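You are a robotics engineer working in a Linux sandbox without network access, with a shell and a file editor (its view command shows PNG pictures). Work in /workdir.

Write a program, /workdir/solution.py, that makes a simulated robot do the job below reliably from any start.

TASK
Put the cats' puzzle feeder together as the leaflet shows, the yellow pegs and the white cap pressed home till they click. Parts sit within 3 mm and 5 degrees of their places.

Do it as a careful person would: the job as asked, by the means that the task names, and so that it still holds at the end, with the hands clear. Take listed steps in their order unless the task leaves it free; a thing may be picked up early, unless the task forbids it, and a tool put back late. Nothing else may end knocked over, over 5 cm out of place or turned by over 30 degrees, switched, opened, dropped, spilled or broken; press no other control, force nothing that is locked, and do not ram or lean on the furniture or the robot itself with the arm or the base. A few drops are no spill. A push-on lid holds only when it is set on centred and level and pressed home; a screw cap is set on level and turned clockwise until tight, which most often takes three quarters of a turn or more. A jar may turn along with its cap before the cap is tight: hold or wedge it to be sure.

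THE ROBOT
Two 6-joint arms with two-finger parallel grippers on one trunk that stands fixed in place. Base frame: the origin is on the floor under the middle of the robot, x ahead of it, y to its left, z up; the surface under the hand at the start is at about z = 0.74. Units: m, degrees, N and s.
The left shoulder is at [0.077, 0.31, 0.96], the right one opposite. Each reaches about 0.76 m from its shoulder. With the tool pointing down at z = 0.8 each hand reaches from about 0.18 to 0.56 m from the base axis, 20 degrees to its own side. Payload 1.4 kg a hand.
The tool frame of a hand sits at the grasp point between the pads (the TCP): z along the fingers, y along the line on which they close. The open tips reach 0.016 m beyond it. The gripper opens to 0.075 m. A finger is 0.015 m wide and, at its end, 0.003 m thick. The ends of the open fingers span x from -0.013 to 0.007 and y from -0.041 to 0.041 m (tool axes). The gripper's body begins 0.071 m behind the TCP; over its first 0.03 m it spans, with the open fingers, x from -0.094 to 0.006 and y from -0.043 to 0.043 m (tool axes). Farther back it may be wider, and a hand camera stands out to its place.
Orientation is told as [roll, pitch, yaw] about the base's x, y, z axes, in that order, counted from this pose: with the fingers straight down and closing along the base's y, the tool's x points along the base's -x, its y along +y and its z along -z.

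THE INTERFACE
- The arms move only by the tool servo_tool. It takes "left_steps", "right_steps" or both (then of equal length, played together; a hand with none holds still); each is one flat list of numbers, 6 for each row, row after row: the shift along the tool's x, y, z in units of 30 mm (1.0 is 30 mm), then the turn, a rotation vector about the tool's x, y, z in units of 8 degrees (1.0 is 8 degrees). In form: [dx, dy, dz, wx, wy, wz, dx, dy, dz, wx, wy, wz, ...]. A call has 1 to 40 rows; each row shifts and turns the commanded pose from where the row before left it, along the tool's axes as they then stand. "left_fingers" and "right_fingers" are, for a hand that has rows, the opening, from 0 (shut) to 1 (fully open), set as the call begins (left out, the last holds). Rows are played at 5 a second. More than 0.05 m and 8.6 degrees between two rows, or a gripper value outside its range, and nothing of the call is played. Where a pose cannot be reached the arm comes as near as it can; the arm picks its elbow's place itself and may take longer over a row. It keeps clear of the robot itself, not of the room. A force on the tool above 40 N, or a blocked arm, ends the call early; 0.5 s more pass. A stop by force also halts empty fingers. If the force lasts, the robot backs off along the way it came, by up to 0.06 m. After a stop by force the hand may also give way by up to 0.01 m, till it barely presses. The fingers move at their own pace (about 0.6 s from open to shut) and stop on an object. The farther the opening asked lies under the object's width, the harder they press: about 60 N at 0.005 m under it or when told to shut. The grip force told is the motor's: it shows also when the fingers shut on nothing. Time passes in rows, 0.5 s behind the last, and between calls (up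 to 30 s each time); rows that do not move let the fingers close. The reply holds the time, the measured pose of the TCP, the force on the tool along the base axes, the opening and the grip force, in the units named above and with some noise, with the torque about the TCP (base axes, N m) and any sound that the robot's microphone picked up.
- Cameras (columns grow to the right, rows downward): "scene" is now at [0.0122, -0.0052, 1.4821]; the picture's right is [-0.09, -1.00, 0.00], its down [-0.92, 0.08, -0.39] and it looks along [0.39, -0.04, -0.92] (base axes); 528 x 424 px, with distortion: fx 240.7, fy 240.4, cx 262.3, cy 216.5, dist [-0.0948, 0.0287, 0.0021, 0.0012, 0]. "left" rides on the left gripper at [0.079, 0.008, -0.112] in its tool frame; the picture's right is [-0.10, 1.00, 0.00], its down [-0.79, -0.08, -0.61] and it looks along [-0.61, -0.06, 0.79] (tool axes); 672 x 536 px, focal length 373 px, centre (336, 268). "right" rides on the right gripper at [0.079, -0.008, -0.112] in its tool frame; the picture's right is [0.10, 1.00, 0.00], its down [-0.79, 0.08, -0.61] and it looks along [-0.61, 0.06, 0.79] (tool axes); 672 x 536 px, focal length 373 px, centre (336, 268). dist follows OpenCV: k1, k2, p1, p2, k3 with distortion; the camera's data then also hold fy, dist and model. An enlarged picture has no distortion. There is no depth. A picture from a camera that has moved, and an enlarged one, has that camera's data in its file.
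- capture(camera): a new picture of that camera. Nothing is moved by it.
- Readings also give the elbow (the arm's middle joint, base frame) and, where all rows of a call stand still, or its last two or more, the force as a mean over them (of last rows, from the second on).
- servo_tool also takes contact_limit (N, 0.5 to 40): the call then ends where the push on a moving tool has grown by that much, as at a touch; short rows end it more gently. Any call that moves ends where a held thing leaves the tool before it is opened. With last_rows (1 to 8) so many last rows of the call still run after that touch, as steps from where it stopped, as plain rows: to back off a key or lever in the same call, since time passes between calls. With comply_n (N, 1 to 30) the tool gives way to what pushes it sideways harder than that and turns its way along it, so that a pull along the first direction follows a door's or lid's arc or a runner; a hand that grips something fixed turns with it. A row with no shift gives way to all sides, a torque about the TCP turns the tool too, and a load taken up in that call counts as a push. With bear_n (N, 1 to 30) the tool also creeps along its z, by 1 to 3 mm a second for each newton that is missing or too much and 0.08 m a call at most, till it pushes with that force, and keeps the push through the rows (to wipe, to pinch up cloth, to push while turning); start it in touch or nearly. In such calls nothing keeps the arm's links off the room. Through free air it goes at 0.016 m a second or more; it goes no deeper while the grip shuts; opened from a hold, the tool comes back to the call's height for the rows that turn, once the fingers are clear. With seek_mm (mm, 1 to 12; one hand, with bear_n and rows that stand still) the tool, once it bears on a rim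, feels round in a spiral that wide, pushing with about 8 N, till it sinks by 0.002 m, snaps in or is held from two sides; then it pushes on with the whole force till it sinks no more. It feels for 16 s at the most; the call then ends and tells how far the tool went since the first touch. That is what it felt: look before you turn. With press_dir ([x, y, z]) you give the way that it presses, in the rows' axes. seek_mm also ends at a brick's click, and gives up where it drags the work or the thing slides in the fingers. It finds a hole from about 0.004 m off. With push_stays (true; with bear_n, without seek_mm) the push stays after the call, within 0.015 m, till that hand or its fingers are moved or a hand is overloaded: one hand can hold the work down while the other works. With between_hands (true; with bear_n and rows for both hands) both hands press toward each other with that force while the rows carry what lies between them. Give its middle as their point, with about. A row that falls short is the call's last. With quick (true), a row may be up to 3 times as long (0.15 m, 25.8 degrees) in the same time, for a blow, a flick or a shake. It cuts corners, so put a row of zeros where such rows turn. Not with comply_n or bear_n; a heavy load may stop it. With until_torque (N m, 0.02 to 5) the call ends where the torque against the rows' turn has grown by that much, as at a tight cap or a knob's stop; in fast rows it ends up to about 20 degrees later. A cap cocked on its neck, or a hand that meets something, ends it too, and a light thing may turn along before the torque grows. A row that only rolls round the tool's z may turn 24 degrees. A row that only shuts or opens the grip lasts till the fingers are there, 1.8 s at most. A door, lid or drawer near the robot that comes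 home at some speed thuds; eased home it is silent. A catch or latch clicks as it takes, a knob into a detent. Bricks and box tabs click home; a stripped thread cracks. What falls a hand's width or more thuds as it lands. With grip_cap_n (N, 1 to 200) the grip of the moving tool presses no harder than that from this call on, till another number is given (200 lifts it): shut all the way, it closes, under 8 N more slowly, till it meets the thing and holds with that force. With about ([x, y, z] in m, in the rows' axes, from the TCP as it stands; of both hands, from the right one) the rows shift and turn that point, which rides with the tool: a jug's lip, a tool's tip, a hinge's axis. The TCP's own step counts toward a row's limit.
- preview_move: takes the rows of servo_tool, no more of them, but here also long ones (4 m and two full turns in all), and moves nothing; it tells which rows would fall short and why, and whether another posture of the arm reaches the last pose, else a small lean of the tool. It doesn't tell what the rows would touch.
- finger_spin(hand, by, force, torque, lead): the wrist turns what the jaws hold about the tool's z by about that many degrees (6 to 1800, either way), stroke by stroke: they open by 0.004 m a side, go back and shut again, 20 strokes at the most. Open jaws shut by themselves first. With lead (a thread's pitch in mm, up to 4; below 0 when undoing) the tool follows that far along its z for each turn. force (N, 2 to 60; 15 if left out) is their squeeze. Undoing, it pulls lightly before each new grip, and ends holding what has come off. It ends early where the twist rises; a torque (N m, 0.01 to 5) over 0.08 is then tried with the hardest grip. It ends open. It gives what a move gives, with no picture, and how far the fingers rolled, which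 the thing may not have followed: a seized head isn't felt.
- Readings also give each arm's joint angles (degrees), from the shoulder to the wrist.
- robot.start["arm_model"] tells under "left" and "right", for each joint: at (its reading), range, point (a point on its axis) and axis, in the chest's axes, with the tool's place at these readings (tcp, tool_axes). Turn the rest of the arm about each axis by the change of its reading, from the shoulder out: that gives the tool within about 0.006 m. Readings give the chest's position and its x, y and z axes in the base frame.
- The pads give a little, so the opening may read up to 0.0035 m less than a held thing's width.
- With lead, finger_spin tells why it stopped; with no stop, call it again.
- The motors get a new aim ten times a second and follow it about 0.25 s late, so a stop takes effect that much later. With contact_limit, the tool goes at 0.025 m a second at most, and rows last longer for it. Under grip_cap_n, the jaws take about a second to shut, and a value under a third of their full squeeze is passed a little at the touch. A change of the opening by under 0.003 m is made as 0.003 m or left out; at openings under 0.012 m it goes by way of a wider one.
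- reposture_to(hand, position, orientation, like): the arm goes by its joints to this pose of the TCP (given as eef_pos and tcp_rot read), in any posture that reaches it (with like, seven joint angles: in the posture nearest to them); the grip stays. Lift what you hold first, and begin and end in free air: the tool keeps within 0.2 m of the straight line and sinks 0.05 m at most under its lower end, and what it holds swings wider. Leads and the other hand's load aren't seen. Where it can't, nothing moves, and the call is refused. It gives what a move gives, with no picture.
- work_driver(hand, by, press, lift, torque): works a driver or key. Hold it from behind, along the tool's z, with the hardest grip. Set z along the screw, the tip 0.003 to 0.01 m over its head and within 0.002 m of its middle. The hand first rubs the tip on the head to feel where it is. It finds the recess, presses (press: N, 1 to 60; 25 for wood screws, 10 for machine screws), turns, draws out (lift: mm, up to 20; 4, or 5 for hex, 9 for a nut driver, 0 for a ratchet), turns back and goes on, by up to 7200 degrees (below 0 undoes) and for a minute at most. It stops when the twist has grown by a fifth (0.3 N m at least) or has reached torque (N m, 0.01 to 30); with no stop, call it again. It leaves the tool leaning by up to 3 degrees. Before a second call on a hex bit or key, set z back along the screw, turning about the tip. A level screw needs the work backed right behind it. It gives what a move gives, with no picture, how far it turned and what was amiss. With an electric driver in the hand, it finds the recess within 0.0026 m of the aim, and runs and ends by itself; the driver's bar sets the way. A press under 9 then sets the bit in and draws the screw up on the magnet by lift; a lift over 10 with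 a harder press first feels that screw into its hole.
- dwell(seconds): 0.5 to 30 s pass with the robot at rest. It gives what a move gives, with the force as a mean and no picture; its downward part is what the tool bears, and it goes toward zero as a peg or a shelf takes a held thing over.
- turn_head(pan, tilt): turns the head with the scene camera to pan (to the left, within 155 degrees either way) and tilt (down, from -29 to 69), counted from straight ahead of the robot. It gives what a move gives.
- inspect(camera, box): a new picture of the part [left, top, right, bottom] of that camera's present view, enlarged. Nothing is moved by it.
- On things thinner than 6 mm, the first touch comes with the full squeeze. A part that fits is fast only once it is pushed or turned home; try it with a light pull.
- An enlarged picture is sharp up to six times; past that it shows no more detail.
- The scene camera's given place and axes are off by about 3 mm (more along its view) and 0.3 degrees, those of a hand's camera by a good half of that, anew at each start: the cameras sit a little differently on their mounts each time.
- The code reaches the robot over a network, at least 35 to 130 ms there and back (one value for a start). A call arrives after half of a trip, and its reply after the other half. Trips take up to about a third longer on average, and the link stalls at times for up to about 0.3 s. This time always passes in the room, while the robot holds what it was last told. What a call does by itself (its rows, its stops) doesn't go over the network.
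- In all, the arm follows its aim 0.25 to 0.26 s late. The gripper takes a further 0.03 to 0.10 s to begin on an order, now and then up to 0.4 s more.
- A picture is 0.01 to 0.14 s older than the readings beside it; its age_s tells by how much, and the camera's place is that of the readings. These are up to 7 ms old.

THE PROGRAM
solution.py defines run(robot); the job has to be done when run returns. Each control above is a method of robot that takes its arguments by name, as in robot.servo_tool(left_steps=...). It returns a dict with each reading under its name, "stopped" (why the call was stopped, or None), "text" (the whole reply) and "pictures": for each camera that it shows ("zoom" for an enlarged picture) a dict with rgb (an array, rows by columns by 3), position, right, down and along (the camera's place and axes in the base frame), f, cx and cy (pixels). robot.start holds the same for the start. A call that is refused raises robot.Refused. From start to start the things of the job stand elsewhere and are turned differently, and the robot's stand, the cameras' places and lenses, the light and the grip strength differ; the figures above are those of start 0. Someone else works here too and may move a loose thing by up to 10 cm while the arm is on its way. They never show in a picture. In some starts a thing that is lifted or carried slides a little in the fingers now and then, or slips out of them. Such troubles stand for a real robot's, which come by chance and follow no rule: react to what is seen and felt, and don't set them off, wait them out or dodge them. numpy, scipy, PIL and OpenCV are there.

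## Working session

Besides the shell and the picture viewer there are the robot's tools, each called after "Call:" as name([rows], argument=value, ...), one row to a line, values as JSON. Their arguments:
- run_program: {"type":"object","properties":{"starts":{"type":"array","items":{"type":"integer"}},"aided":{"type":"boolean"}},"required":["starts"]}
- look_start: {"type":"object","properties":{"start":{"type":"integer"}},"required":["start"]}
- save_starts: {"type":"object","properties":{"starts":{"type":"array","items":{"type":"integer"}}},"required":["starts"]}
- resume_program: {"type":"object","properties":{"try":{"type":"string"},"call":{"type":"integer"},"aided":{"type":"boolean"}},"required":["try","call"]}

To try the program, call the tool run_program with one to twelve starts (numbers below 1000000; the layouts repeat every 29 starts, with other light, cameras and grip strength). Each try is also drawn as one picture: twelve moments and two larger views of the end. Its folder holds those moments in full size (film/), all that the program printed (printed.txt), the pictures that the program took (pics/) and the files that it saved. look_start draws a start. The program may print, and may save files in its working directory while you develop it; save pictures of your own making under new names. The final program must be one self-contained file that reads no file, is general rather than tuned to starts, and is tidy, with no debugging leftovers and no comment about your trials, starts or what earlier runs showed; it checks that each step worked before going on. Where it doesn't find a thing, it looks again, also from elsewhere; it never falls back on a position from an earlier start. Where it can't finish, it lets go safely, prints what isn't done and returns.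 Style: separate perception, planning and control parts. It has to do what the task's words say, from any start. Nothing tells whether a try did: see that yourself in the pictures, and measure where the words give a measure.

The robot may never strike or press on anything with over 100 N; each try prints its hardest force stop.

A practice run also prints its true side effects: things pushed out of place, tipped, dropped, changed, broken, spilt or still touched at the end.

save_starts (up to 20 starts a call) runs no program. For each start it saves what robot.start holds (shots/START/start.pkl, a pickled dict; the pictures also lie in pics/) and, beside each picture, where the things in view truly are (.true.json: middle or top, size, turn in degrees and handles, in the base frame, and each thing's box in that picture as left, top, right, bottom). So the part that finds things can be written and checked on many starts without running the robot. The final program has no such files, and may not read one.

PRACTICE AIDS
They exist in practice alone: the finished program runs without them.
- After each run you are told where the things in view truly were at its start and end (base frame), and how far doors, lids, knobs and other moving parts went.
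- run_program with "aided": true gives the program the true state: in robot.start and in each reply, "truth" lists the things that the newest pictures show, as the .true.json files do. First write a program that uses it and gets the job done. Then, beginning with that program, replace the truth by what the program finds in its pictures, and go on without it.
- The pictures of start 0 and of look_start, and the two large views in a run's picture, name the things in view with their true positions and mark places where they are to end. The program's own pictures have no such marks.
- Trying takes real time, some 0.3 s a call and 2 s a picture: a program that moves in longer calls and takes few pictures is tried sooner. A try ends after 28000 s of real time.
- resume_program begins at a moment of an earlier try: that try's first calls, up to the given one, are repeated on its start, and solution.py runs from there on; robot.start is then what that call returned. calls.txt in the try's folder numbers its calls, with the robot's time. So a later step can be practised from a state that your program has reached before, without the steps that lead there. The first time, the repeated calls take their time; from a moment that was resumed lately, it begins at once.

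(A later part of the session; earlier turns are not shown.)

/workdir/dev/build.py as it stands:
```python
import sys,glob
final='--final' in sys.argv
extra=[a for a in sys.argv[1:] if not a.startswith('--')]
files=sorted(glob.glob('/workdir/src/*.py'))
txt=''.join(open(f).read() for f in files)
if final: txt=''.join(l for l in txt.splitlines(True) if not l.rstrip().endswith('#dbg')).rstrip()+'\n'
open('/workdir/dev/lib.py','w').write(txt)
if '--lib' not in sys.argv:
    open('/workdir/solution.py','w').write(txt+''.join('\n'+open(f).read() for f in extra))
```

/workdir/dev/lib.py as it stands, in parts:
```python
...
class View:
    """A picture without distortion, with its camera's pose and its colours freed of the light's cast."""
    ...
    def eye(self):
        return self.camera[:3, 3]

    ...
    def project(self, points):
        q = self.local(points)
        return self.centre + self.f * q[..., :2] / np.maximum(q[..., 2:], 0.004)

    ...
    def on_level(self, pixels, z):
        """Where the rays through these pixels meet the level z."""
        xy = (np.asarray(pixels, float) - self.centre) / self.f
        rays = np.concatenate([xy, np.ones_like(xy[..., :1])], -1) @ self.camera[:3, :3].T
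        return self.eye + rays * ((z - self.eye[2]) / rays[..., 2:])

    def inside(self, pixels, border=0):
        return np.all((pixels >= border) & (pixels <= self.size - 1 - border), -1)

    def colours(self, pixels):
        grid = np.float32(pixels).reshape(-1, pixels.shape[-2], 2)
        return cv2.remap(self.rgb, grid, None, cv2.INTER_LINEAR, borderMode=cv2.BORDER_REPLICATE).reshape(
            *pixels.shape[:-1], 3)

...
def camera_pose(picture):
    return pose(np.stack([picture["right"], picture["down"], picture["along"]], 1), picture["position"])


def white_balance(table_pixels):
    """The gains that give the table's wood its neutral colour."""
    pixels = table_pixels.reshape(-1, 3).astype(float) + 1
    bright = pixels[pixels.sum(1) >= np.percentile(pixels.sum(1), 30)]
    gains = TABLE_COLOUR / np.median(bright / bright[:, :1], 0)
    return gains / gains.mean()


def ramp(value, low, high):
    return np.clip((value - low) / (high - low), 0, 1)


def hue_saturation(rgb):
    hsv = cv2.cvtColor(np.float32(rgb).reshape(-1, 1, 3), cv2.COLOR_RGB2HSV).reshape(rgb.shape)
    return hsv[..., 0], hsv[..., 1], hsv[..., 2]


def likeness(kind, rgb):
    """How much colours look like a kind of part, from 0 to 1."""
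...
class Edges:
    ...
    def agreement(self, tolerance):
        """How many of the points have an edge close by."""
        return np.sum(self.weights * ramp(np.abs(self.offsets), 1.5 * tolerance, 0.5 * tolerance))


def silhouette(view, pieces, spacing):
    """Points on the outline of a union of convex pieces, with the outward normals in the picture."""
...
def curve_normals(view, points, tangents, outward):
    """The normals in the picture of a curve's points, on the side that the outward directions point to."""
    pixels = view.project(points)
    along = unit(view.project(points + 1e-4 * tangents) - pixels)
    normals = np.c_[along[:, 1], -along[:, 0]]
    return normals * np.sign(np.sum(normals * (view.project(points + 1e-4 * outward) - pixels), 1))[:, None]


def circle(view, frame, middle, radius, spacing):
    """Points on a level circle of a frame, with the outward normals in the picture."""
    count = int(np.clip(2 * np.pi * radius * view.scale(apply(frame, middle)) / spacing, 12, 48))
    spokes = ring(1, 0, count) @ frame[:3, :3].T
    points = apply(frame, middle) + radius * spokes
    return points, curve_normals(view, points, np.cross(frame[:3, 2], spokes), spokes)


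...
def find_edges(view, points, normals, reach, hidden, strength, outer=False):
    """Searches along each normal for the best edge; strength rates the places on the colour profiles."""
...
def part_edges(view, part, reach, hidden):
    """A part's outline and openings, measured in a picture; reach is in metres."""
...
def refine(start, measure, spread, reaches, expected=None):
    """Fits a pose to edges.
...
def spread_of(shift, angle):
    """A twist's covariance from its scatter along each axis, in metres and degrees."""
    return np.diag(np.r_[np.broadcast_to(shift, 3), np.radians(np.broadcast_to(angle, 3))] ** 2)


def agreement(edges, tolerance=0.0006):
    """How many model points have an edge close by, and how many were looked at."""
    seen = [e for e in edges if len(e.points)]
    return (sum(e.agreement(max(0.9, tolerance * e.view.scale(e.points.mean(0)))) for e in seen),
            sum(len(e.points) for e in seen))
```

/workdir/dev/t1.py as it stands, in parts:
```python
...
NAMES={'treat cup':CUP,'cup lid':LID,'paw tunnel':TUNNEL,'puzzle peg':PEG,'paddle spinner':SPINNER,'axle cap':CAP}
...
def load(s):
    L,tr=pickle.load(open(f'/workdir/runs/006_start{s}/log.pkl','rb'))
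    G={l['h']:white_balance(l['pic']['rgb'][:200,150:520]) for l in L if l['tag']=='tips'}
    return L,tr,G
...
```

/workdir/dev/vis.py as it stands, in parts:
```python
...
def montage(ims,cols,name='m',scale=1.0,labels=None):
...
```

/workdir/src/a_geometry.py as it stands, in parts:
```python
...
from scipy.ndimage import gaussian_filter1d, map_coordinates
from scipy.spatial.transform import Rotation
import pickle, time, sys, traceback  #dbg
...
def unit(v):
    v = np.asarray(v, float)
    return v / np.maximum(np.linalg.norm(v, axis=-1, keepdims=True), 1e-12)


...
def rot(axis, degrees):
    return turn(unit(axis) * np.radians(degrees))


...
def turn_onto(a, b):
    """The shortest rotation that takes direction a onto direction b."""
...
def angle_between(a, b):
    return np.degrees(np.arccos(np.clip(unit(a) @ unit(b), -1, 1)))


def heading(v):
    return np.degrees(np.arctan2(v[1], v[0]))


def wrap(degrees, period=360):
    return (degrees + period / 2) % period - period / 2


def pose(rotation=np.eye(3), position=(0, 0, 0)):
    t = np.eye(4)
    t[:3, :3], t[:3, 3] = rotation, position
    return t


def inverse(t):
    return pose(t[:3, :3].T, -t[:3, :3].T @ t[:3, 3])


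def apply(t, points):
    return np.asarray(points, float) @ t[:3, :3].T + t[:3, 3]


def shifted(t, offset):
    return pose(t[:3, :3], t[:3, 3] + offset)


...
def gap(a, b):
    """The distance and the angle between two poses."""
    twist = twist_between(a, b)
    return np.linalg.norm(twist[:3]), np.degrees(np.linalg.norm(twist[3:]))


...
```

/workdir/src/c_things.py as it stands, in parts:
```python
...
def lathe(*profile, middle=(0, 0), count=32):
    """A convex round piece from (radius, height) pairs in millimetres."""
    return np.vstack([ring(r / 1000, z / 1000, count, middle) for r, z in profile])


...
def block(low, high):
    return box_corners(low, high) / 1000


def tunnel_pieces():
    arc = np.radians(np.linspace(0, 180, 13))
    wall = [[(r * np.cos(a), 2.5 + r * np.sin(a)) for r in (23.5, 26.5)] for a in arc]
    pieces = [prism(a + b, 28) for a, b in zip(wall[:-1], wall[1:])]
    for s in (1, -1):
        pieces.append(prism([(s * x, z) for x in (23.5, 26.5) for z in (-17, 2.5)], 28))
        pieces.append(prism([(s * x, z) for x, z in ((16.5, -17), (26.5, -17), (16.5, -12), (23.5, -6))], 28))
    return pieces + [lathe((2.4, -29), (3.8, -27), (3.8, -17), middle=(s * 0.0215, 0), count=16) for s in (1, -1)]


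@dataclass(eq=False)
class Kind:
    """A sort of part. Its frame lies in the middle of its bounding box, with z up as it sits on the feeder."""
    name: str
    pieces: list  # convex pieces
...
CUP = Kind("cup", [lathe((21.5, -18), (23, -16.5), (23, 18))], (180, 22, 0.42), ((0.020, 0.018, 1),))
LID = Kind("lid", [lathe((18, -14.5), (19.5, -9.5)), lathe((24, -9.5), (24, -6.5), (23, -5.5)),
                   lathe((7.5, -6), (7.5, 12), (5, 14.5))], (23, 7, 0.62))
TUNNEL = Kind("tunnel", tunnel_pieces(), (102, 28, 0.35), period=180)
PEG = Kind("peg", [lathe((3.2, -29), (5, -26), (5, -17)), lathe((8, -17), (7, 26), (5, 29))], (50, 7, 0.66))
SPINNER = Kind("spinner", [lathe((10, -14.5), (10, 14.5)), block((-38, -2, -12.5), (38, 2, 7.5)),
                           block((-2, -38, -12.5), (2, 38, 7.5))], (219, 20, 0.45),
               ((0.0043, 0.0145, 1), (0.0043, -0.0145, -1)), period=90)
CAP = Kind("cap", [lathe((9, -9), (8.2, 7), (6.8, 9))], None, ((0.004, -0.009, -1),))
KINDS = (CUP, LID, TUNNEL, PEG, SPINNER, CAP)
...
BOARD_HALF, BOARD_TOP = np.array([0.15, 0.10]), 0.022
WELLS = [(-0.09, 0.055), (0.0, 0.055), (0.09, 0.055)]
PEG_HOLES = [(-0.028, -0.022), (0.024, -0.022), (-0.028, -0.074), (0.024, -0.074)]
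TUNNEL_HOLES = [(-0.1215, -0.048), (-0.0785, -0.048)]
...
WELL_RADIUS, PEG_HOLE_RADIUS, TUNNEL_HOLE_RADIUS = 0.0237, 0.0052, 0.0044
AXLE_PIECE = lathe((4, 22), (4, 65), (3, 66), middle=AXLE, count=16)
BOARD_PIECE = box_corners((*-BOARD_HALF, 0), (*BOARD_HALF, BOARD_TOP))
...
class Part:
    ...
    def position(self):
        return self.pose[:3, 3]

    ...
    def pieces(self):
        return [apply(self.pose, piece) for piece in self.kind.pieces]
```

```bash
cd /workdir && python3 - <<'EOF'
import re
s=open('src/c_things.py').read()
s=s.replace("for r in (23.5, 26.5)] for a in arc]","for r in (23.2, 26.5)] for a in arc]")
s=s.replace("for x in (23.5, 26.5) for z in (-17, 2.5)]","for x in (23.2, 26.5) for z in (-17, 2.5)]")
s=s.replace("((16.5, -17), (26.5, -17), (16.5, -12), (23.5, -6))","((17.5, -17), (26.5, -17), (17.5, -12), (23.2, -8))")
s=s.replace("lathe((2.4, -29), (3.8, -27), (3.8, -17)","lathe((1.8, -29), (3.5, -27), (3.5, -17)")
s=s.replace("lathe((3.2, -29), (5, -26), (5, -17)), lathe((8, -17), (7, 26), (5, 29))","lathe((3.3, -29), (4.5, -27), (4.5, -17)), lathe((8, -17), (7.2, 26.8), (5.2, 29))")
s=s.replace("lathe((7.5, -6), (7.5, 12), (5, 14.5))","lathe((7.5, -6), (7, 11.5), (4, 14.5))")
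s=s.replace("[lathe((10, -14.5), (10, 14.5)), block((-38, -2, -12.5), (38, 2, 7.5)),","[lathe((11, -14.5), (11, 14.5)), block((-38, -1.7, -12), (38, 1.7, 6)),").replace("block((-2, -38, -12.5), (2, 38, 7.5))","block((-1.7, -38, -12), (1.7, 38, 6))")
s=s.replace('''

@dataclass(eq=False)
class Part:''','''
# The trays that the parts come on; the larger one bears a rack for the pegs and a stand for the tunnel.
TABLE = 0.74
CUP_TRAY = [block((-125, -80, 0), (125, 80, 6))]
SPINNER_TRAY = [block((-125, -85, 0), (125, 85, 6)), block((-110, 37, 6), (110, 67, 20)),
                block((52, -74, 6), (108, 4, 20))]


@dataclass(eq=False)
class Part:''')
open('src/c_things.py','w').write(s)
EOF
cat > src/e_finding.py <<'EOF'
# ======================================================================================================================
# Perception: finding the board, the trays and the parts
# ======================================================================================================================

WORK_LOW, WORK_HIGH = np.array([0.14, -0.68]), np.array([0.80, 0.68])  # the part of the table that is searched
CELL = 0.004  # the grain of the plan view


def plan_view(view, z):
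    """The picture redrawn from straight above for things at the level z; rows run along x, columns along y."""
    x, y = np.meshgrid(*(np.arange(low, high, CELL) for low, high in zip(WORK_LOW, WORK_HIGH)), indexing="ij")
    pixels = view.project(np.stack([x, y, np.full_like(x, z)], -1))
    return view.colours(pixels) * view.inside(pixels)[..., None]


def plan_cells(points):
    return (np.asarray(points)[..., 1::-1] - WORK_LOW[::-1]) / CELL


def find_rectangle(evidence, half):
    """The level pose on the table at which a rectangle of that half size best covers the evidence, and its score."""
    size = int(np.linalg.norm(half) / CELL) + 5
    x, y = np.meshgrid(*[np.arange(-size, size + 1) * CELL] * 2, indexing="ij")
    best = (-np.inf, None)
    for yaw in range(0, 180, 3):
        c, s = np.cos(np.radians(yaw)), np.sin(np.radians(yaw))
        beyond = np.maximum(np.abs(c * x + s * y) - half[0], np.abs(c * y - s * x) - half[1])
        kernel = np.float32(ramp(beyond, CELL / 2, -CELL / 2) * 2 - (beyond < 3 * CELL))
        fit = cv2.filter2D(np.float32(evidence), -1, kernel / (4 * half[0] * half[1] / CELL ** 2),
                           borderType=cv2.BORDER_CONSTANT)
        cell = np.unravel_index(np.argmax(fit), fit.shape)
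        if fit[cell] > best[0]:
            best = (fit[cell], pose(rot(Z, yaw), (*(WORK_LOW + np.array(cell) * CELL), TABLE)))
    return best[1], best[0]


def rectangle_rim(view, frame, half, z, spacing=0.006):
    """Points on a level rectangle of a frame, with the outward normals in the picture."""
    points, outward = [], []
    for axis, sign in itertools.product((0, 1), (1, -1)):
        along = np.arange(-half[1 - axis] + spacing, half[1 - axis] - spacing / 2, spacing)
        side = np.full((len(along), 3), z)
        side[:, axis], side[:, 1 - axis] = sign * half[axis], along
        points.append(side)
        outward.append(np.tile(sign * frame[:3, axis], (len(along), 1)))
    points, outward = apply(frame, np.vstack(points)), np.vstack(outward)
    return points, curve_normals(view, points, np.cross(frame[:3, 2], outward), outward)


def board_openings():
    return ([(middle, WELL_RADIUS) for middle in WELLS] + [(middle, PEG_HOLE_RADIUS) for middle in PEG_HOLES]
            + [(middle, TUNNEL_HOLE_RADIUS) for middle in TUNNEL_HOLES])


def board_circles(view, board):
    circles = [circle(view, board, (*middle, BOARD_TOP), radius, 2.5) for middle, radius in board_openings()]
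    return np.vstack([c[0] for c in circles]), np.vstack([c[1] for c in circles])


def board_edges(view, board, reach, hidden):
    """The board's holes, wells and rim, measured in a picture."""
    middle = view.on_level(view.centre, TABLE)
    nearest = apply(board, np.clip(apply(inverse(board), middle), (*-BOARD_HALF, 0), (*BOARD_HALF, 0)))
    reach = reach * view.f / max(np.linalg.norm(nearest - view.eye), 0.15)
    rim = find_edges(view, *rectangle_rim(view, board, BOARD_HALF, BOARD_TOP), reach, hidden, board_rim_strength)
    rim.weights *= 0.5
    return [find_edges(view, *board_circles(view, board), reach, hidden, hollow_strength), rim]


def board_wood(rgb):
    hue, saturation, value = hue_saturation(rgb)
    return ramp(np.abs(hue - 39), 9, 6) * ramp(saturation, 0.38, 0.48) * ramp(value, 0.1, 0.2)


def fit_board(view, guess, seated, shift=0.01, level=True):
    """Fits the board, with these parts seated on it, near a guess. Returns its pose and the share of edges found."""
    spread = spread_of((shift, shift, 1e-5), (1e-3, 1e-3, 5)) if level else spread_of((shift, shift, 0.004), (.35, .35, 5))
    reaches = [r for r in (0.012, 0.008, 0.005, 0.003) if r <= 1.2 * shift] + [0.002, 0.0015]

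    def measure(board, reach):
        return board_edges(view, board, reach, view.cover([apply(board, p) for p in seated + [AXLE_PIECE]], 3))
    board, _, edges = refine(guess, measure, spread, reaches)
    return board, float(np.mean([np.divide(*np.add(agreement([e], 0.001), (0, 1))) for e in edges]))


def find_board(view, seated):
    """The board's pose, or None."""
    guess, cover = find_rectangle(board_wood(plan_view(view, TABLE + BOARD_TOP)), BOARD_HALF)
    if cover < 0.35:
        return None
    board, share = max((fit_board(view, guess @ pose(rot(Z, yaw)), seated) for yaw in (0, 180)), key=lambda f: f[1])
    return board if share > 0.5 else None


def find_trays(view):
    """The trays as lists of convex pieces."""
    hue, saturation, value = hue_saturation(plan_view(view, TABLE + 0.006))
    table = np.median(value[value > 0.02])
    dark = (value < 0.62 * table) & (value > 0.02) & ((saturation < 0.12) | ((np.abs(hue - 215) < 40) & (saturation < 0.4)))
    hue, saturation, _ = hue_saturation(plan_view(view, TABLE + 0.02))
    rack = ramp(np.abs(hue - 29), 6, 4) * ramp(saturation, 0.38, 0.46) * ramp(saturation, 0.72, 0.64)
    evidence = np.float32(dark) + cv2.morphologyEx(np.float32(dark), cv2.MORPH_CLOSE, np.ones((19, 19))) * ~dark * 0.7
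    evidence[:int((0.25 - WORK_LOW[0]) / CELL)] = 0
    trays = []
    for _ in range(2):
        frame, cover = find_rectangle(evidence, (0.125, 0.0825))
        if cover < 0.45:
            break
        rim = cv2.convexHull(np.int32(plan_cells(apply(frame, block((-135, -95, 0), (135, 95, 0))))))
        cv2.fillConvexPoly(evidence, rim, 0)
        probes = np.array([(x, 0.052, 0) for x in np.linspace(-0.1, 0.1, 15)]
                          + [(0.08, y, 0) for y in np.linspace(-0.065, -0.005, 6)])
        turned = [frame @ pose(rot(Z, yaw)) for yaw in (0, 180)]
        wood = [map_coordinates(rack, plan_cells(apply(f, probes)).T[::-1], order=1).mean() for f in turned]
        model = SPINNER_TRAY if max(wood) > 0.25 else CUP_TRAY
        frame = fit_tray(view, turned[int(np.argmax(wood))], model)
        trays.append([apply(frame, piece) for piece in model])
    return trays


def fit_tray(view, guess, model):
    half = model[0].max(0)
    hidden = np.zeros(view.size[::-1], bool)

    def measure(frame, reach):
        points, normals = silhouette(view, [apply(frame, model[0])], 6)
        return [find_edges(view, points, normals, reach * view.scale(frame[:3, 3]), hidden, hollow_strength)]
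    return refine(guess, measure, spread_of((0.01, 0.01, 1e-5), (1e-3, 1e-3, 5)), (0.01, 0.006, 0.003, 0.002))[0]


def resting_turns(kind):
    """The orientations in which a part may be lying about."""
    def spun(tilts, step, end=360):
        return [rot(Z, yaw) @ tilt for tilt in tilts for yaw in range(0, end, step)]
    upright, flipped = [np.eye(3)], [rot(X, 180)]
    if kind is PEG:
        return upright + flipped + spun([rot(X, 90)], 12)
    if kind is SPINNER:
        return spun(upright + flipped, 10, 90)
    if kind is TUNNEL:
        return spun([rot(X, 23), rot(X, 90), rot(Y, 90)], 15) + spun(upright + flipped, 15, 180)
    if kind is LID:
        return upright + spun([rot(X, 17), rot(X, 135)], 30)
    return upright + flipped + spun([rot(X, 90)], 15)


def match(view, kind, poses, evidence, reach):
    """Slides each pose across the picture to where the part best covers the evidence (1 for, -1 against, 0 hidden).

    Returns (gain, pose) pairs, best first; the gain is in pixels.
    """
    middle = np.mean([p[:3, 3] for p in poses], 0)
    scale = view.scale(middle)
    shrink = min(1.0, 28 / (kind.radius * scale))
    spread = max(np.linalg.norm(p[:3, 3] - middle) for p in poses)
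    half, slide = int(((kind.radius + spread) * 1.35 * scale) * shrink) + 3, int(reach * scale * shrink) + 1
    centre = view.project(middle)
    size = 2 * (half + slide) + 1
    to_patch = np.c_[np.eye(2) * shrink, half + slide - centre * shrink]
    patch = cv2.warpAffine(np.float32(evidence), to_patch, (size, size), flags=cv2.INTER_LINEAR)
    results = []
    for candidate in poses:
        shape = np.zeros((2 * half + 1, 2 * half + 1), np.uint8)
        for piece in kind.pieces:
            corners = (view.project(apply(candidate, piece)) - centre) * shrink + half
            cv2.fillConvexPoly(shape, cv2.convexHull(np.int32(corners * 16)), 1, shift=4)
        margin = cv2.dilate(shape, np.ones((5, 5), np.uint8)) - shape
        fit = (cv2.matchTemplate(patch, np.float32(shape), cv2.TM_CCORR)
               - 0.5 * cv2.matchTemplate(np.maximum(patch, 0), np.float32(margin), cv2.TM_CCORR))
        _, gain, _, cell = cv2.minMaxLoc(fit)
        offset = view.camera[:3, :2] @ ((np.array(cell) - slide) / shrink / scale)
        results.append((gain / shrink ** 2, shifted(candidate, offset)))
    return sorted(results, key=lambda r: -r[0])


def coverage(view, part, like, hidden):
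    """The share of a part's unhidden pixels that have its colour, and their number."""
    mask = view.cover(part.pieces()) & ~hidden
    return (float(like[mask].mean()) if mask.any() else 0.0), int(mask.sum())


def crop(view, point, radius):
    """The part of a view round a point."""
    middle, half = view.project(point), radius * view.scale(point)
    low = np.clip(np.floor(middle - half), 0, view.size - 8).astype(int)
    high = np.clip(np.ceil(middle + half), low + 8, view.size).astype(int)
    part = object.__new__(View)
    part.rgb, part.camera, part.f = view.rgb[low[1]:high[1], low[0]:high[0]], view.camera, view.f
    part.centre, part.size = view.centre - low, high - low
    return part, (slice(low[1], high[1]), slice(low[0], high[0]))


def height_of(points, supports):
    """The height of the table, or of the support on it, under each point."""
    heights = np.full(len(points), TABLE)
    for piece in supports:
        corner = piece[0]
        sides = np.array([piece[4] - corner, piece[2] - corner])[:, :2]
        shares = (points[:, :2] - corner[:2]) @ sides.T / np.sum(sides ** 2, 1)
        heights = np.where(np.all((shares > 0) & (shares < 1), 1), np.maximum(heights, piece[:, 2].max()), heights)
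    return heights


def surface_points(pieces, spacing):
    """Points all over the faces of convex pieces, about that far apart."""
    points = []
    for piece in pieces:
        for a, b, c in piece[ConvexHull(piece).simplices]:
            count = int(max(np.linalg.norm(b - a), np.linalg.norm(c - a), np.linalg.norm(c - b)) / spacing * 1.5) + 1
            i, j = np.tril_indices(count + 1)
            points.append(a + np.outer(count - i, b - a) / count + np.outer(j, c - a) / count)
    points = np.vstack(points)
    return points[np.unique(np.rint(points / spacing), axis=0, return_index=True)[1]]


def rest(view, part, supports):
    """Slides a part along the line of sight till it stands on what is under it."""
    points = apply(part.pose, SKIN[part.kind])
    sight = unit(part.position - view.eye)
    steps = np.arange(-0.04, 0.04, 0.0005)
    if part.kind in (PEG, TUNNEL) and part.tilt < 8 and height_of(part.position[None], supports)[0] > TABLE + 0.01:
        points = points[SKIN[part.kind][:, 2] > -0.0172]  # its pins stand in holes
    depths = np.array([np.sort(height_of(points + step * sight, supports) - (points + step * sight)[:, 2])[-3]
                       for step in steps])
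    sunk = np.flatnonzero(depths > 0.0015)
    step = steps[sunk[0]] - 0.0015 if len(sunk) else 0.0
    return shifted(part.pose, step * sight)


def fit_loose(view, kind, guess, like, hidden, supports):
    """Fits a part that lies about in the overview."""
    current = guess
    for reaches in ((0.005, 0.004, 0.003), (0.002, 0.0015, 0.001)):
        sight = unit(current[:3, 3] - view.eye)
        spread = spread_of(0.005, 8)
        spread[:3, :3] -= np.outer(sight, sight) * (0.005 ** 2 - 0.001 ** 2)
        current, _, edges = refine(current, lambda p, reach: part_edges(view, Part(kind, p), reach, hidden), spread, reaches)
        if reaches[0] > 0.003:
            current = rest(view, Part(kind, current), supports)
    found, looked = agreement(edges, 0.001)
    share, _ = coverage(view, Part(kind, current), like, hidden)
    return Part(kind, current, 0.6 * found / (looked + 4) + 0.4 * share)


def find_parts(view, kind, ignored, supports):
    """All parts of a kind that the overview shows outside the ignored pixels."""
    like = likeness(kind, view.rgb) * ~ignored
    others = ignored.copy()
    for other in KINDS:
        if other is not kind and other is not CAP:
            others |= cv2.erode(np.uint8(likeness(other, view.rgb) > 0.6), np.ones((3, 3))) > 0
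    parts = []
    for _ in range(12):
        count, labels, stats, middles = cv2.connectedComponentsWithStats(
            cv2.morphologyEx(np.uint8(like > 0.5), cv2.MORPH_OPEN, np.ones((3, 3))))
        if count < 2:
            break
        blob = 1 + np.argmax(stats[1:, cv2.CC_STAT_AREA])
        spot = view.on_level(middles[blob], TABLE + 0.015)
        area = stats[blob, cv2.CC_STAT_AREA] / view.scale(spot) ** 2
        if area < 0.25 * LEAST_AREA[kind]:
            break
        reach = max(0.012, stats[blob, 2:4].max() / view.scale(spot) / 2 - 0.3 * kind.radius)
        near, window = crop(view, spot, 1.4 * kind.radius + reach + 0.01)
        hidden = others[window]
        poses = [pose(turned, spot) for turned in resting_turns(kind)]
        ranked = match(near, kind, poses, (2 * like[window] - 1) * ~hidden, reach)
        part = max((fit_loose(near, kind, guess, like[window], hidden, supports) for guess in varied(kind, ranked)),
                   key=lambda p: p.score - 0.0004 * p.tilt * (kind is not PEG))
        covered = near.cover(part.pieces(), 2)
        if part.score > 0.5 and like[window][covered].sum() / near.scale(spot) ** 2 > 0.4 * LEAST_AREA[kind]:
            parts.append(part)
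            like[window][covered] = 0
            others[window] |= near.cover(part.pieces())
        else:
            like[labels == blob] = 0
    return parts


def turn_apart(kind, a, b):
    """The angle between two orientations of a part, its symmetry allowed for."""
    if not kind.period:
        return angle_between(a[:3, 2], b[:3, 2])
    return min(gap(a, b @ pose(rot(Z, yaw)))[1] for yaw in range(0, 360, kind.period))


def varied(kind, ranked, count=6):
    """The best matches that differ from each other."""
    chosen = []
    for gain, candidate in ranked:
        if gain < ranked[0][0] - 0.25 * abs(ranked[0][0]) or len(chosen) == count:
            break
        if all(turn_apart(kind, candidate, c) > 16 or gap(candidate, c)[0] > 0.01 for c in chosen):
            chosen.append(candidate)
    return chosen


SKIN = {kind: surface_points(kind.pieces, 0.003) for kind in KINDS}
LEAST_AREA = {CUP: 16e-4, LID: 12e-4, TUNNEL: 12e-4, PEG: 5e-4, SPINNER: 12e-4, CAP: 2e-4}  # as seen, in square metres


EOF
sed -i 's/^from scipy.spatial.transform import Rotation/from scipy.spatial import ConvexHull\nfrom scipy.spatial.transform import Rotation/' src/a_geometry.py
python3 dev/build.py --lib; cd dev; cat > t2.py <<'EOF'
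from t1 import *
def mosaic(L,f=1100):
    T=[l['pic'] for l in L if l['tag']=='tile']
    lo=np.min([[-p['cx']/p['f'],-p['cy']/p['f']] for p in T],0); hi=np.max([[(p['rgb'].shape[1]-p['cx'])/p['f'],(p['rgb'].shape[0]-p['cy'])/p['f']] for p in T],0)
    W,H=((hi-lo)*f).astype(int); M=np.zeros((H,W,3),'u1')
    for p in T:
        s=f/p['f']; A=np.array([[s,0,-p['cx']*s-lo[0]*f],[0,s,-p['cy']*s-lo[1]*f]])
        cv2.warpAffine(p['rgb'],A,(W,H),M,cv2.INTER_LINEAR,cv2.BORDER_TRANSPARENT)
    return View(M,camera_pose(T[0]),f,-lo*f,white_balance(M[int(H*.7):int(H*.9),W//4:3*W//4]))
def overlay(v,groups):
    im=np.uint8(np.clip(v.rgb*255,0,255))
    for pcs in groups:
        for p in v.project(silhouette(v,pcs,3)[0]): cv2.circle(im,tuple(int(round(x)) for x in p),1,(255,0,0),-1)
    return im
if __name__=='__main__':
  ims=[]
  for s in (1,2,3,4,7,10,13):
    L,tr,G=load(s); v=mosaic(L); t=time.time()
    B=find_board(v,[]); Bf,sh=fit_board(v,B,[],0.004,False)
    T=[t for t in tr if t['name']=='puzzle board'][0]
    v.camera=pose(turn_onto(Bf[:3,2],Z),np.r_[Bf[:2,3],TABLE])@pose(position=-Bf[:3,3])@v.camera
    B=find_board(v,[]); off=B[:2,3]-T['centre'][:2]
    print(s,'board',np.round(off*1000,1),round(wrap(heading(B[:3,0])-T['yaw']),1),round(sh,2),'dz',round((Bf[2,3]-TABLE)*1000,1),np.round(np.degrees(Bf[:2,2]),2))
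    trays=find_trays(v); sup=[p for t in trays for p in t]+[apply(B,BOARD_PIECE)]
    yy,xx=np.mgrid[:v.size[1],:v.size[0]]; W=v.on_level(np.stack([xx,yy],-1),TABLE)
    ign=(W[...,0]>.78)|((W[...,0]>.74)&(abs(W[...,1])<.3))|(abs(W[...,1])>.66)
    groups=[[p] for p in sup]
    for k in KINDS[:5]:
        for p in find_parts(v,k,ign,sup):
            t0=min([t for t in tr if NAMES.get(t['name']) is k],key=lambda t:np.linalg.norm(p.position-t['centre']))
            e=(p.position-t0['centre']-np.r_[off,0])*1000
            if np.abs(e).max()>3 or abs(p.tilt-t0['tilt'])>5 or p.score<.8: print('   ',k.name,np.round(e,1),round(p.tilt),t0['tilt'],round(p.score,2))
            groups.append(p.pieces())
    print('   n',len(groups)-len(sup),'t',round(time.time()-t,1))
    ims.append(overlay(v,groups)[60:620,350:1750])
  montage([ims[0],ims[4],ims[5]],1)
EOF
python3 t2.py
```

```text
1 board [1.9 4. ] 0.2 0.75 dz 3.7 [-0.18 -0.03]
    cup [-2.2 -5.7  6.1] 95 0 0.52
    cup [-3.2 -0.2 -0.7] 0 0 0.92
    lid [-2.1 -0.1  0.2] 0 0 0.8
    tunnel [-3.6  2.1  0.7] 23 23 0.92
    peg [-2.4  1.7  2.6] 98 91 0.85
    peg [-8.   5.6  8.9] 83 91 0.86
    spinner [-2.8  3.4 -0. ] 0 0 0.75
   n 12 t 5.3
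2 board [-0.7  5.8] -0.2 0.74 dz -1.8 [ 0.14 -0.1 ]
    cup [-6.5 -7.2  5.7] 78 0 0.6
    tunnel [-3.3  2.7  0.2] 2 1 0.88
    peg [-1.4  2.9  2.4] 84 91 0.84
    peg [-7.5  4.7 10.1] 89 91 0.52
    spinner [-3.5  4.1  0. ] 0 0 0.73
   n 11 t 5.6Traceback (most recent call last):
  File "/workdir/dev/t2.py", line 19, in <module>
    B=find_board(v,[]); Bf,sh=fit_board(v,B,[],0.004,False)
                              ~~~~~~~~~^^^^^^^^^^^^^^^^^^^^
  File "/workdir/dev/lib.py", line 648, in fit_board
    board, _, edges = refine(guess, measure, spread, reaches)
                      ~~~~~~^^^^^^^^^^^^^^^^^^^^^^^^^^^^^^^^^
  File "/workdir/dev/lib.py", line 536, in refine
    found = [e for e in measure(current, reach) if len(e.points)]
                        ~~~~~~~^^^^^^^^^^^^^^^^
  File "/workdir/dev/lib.py", line 647, in measure
    return board_edges(view, board, reach, view.cover([apply(board, p) for p in seated + [AXLE_PIECE]], 3))
                                                       ~~~~~^^^^^^^^^^
  File "/workdir/dev/lib.py", line 73, in apply
    return np.asarray(points, float) @ t[:3, :3].T + t[:3, 3]
                                       ~^^^^^^^^
TypeError: 'NoneType' object is not subscriptable
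```

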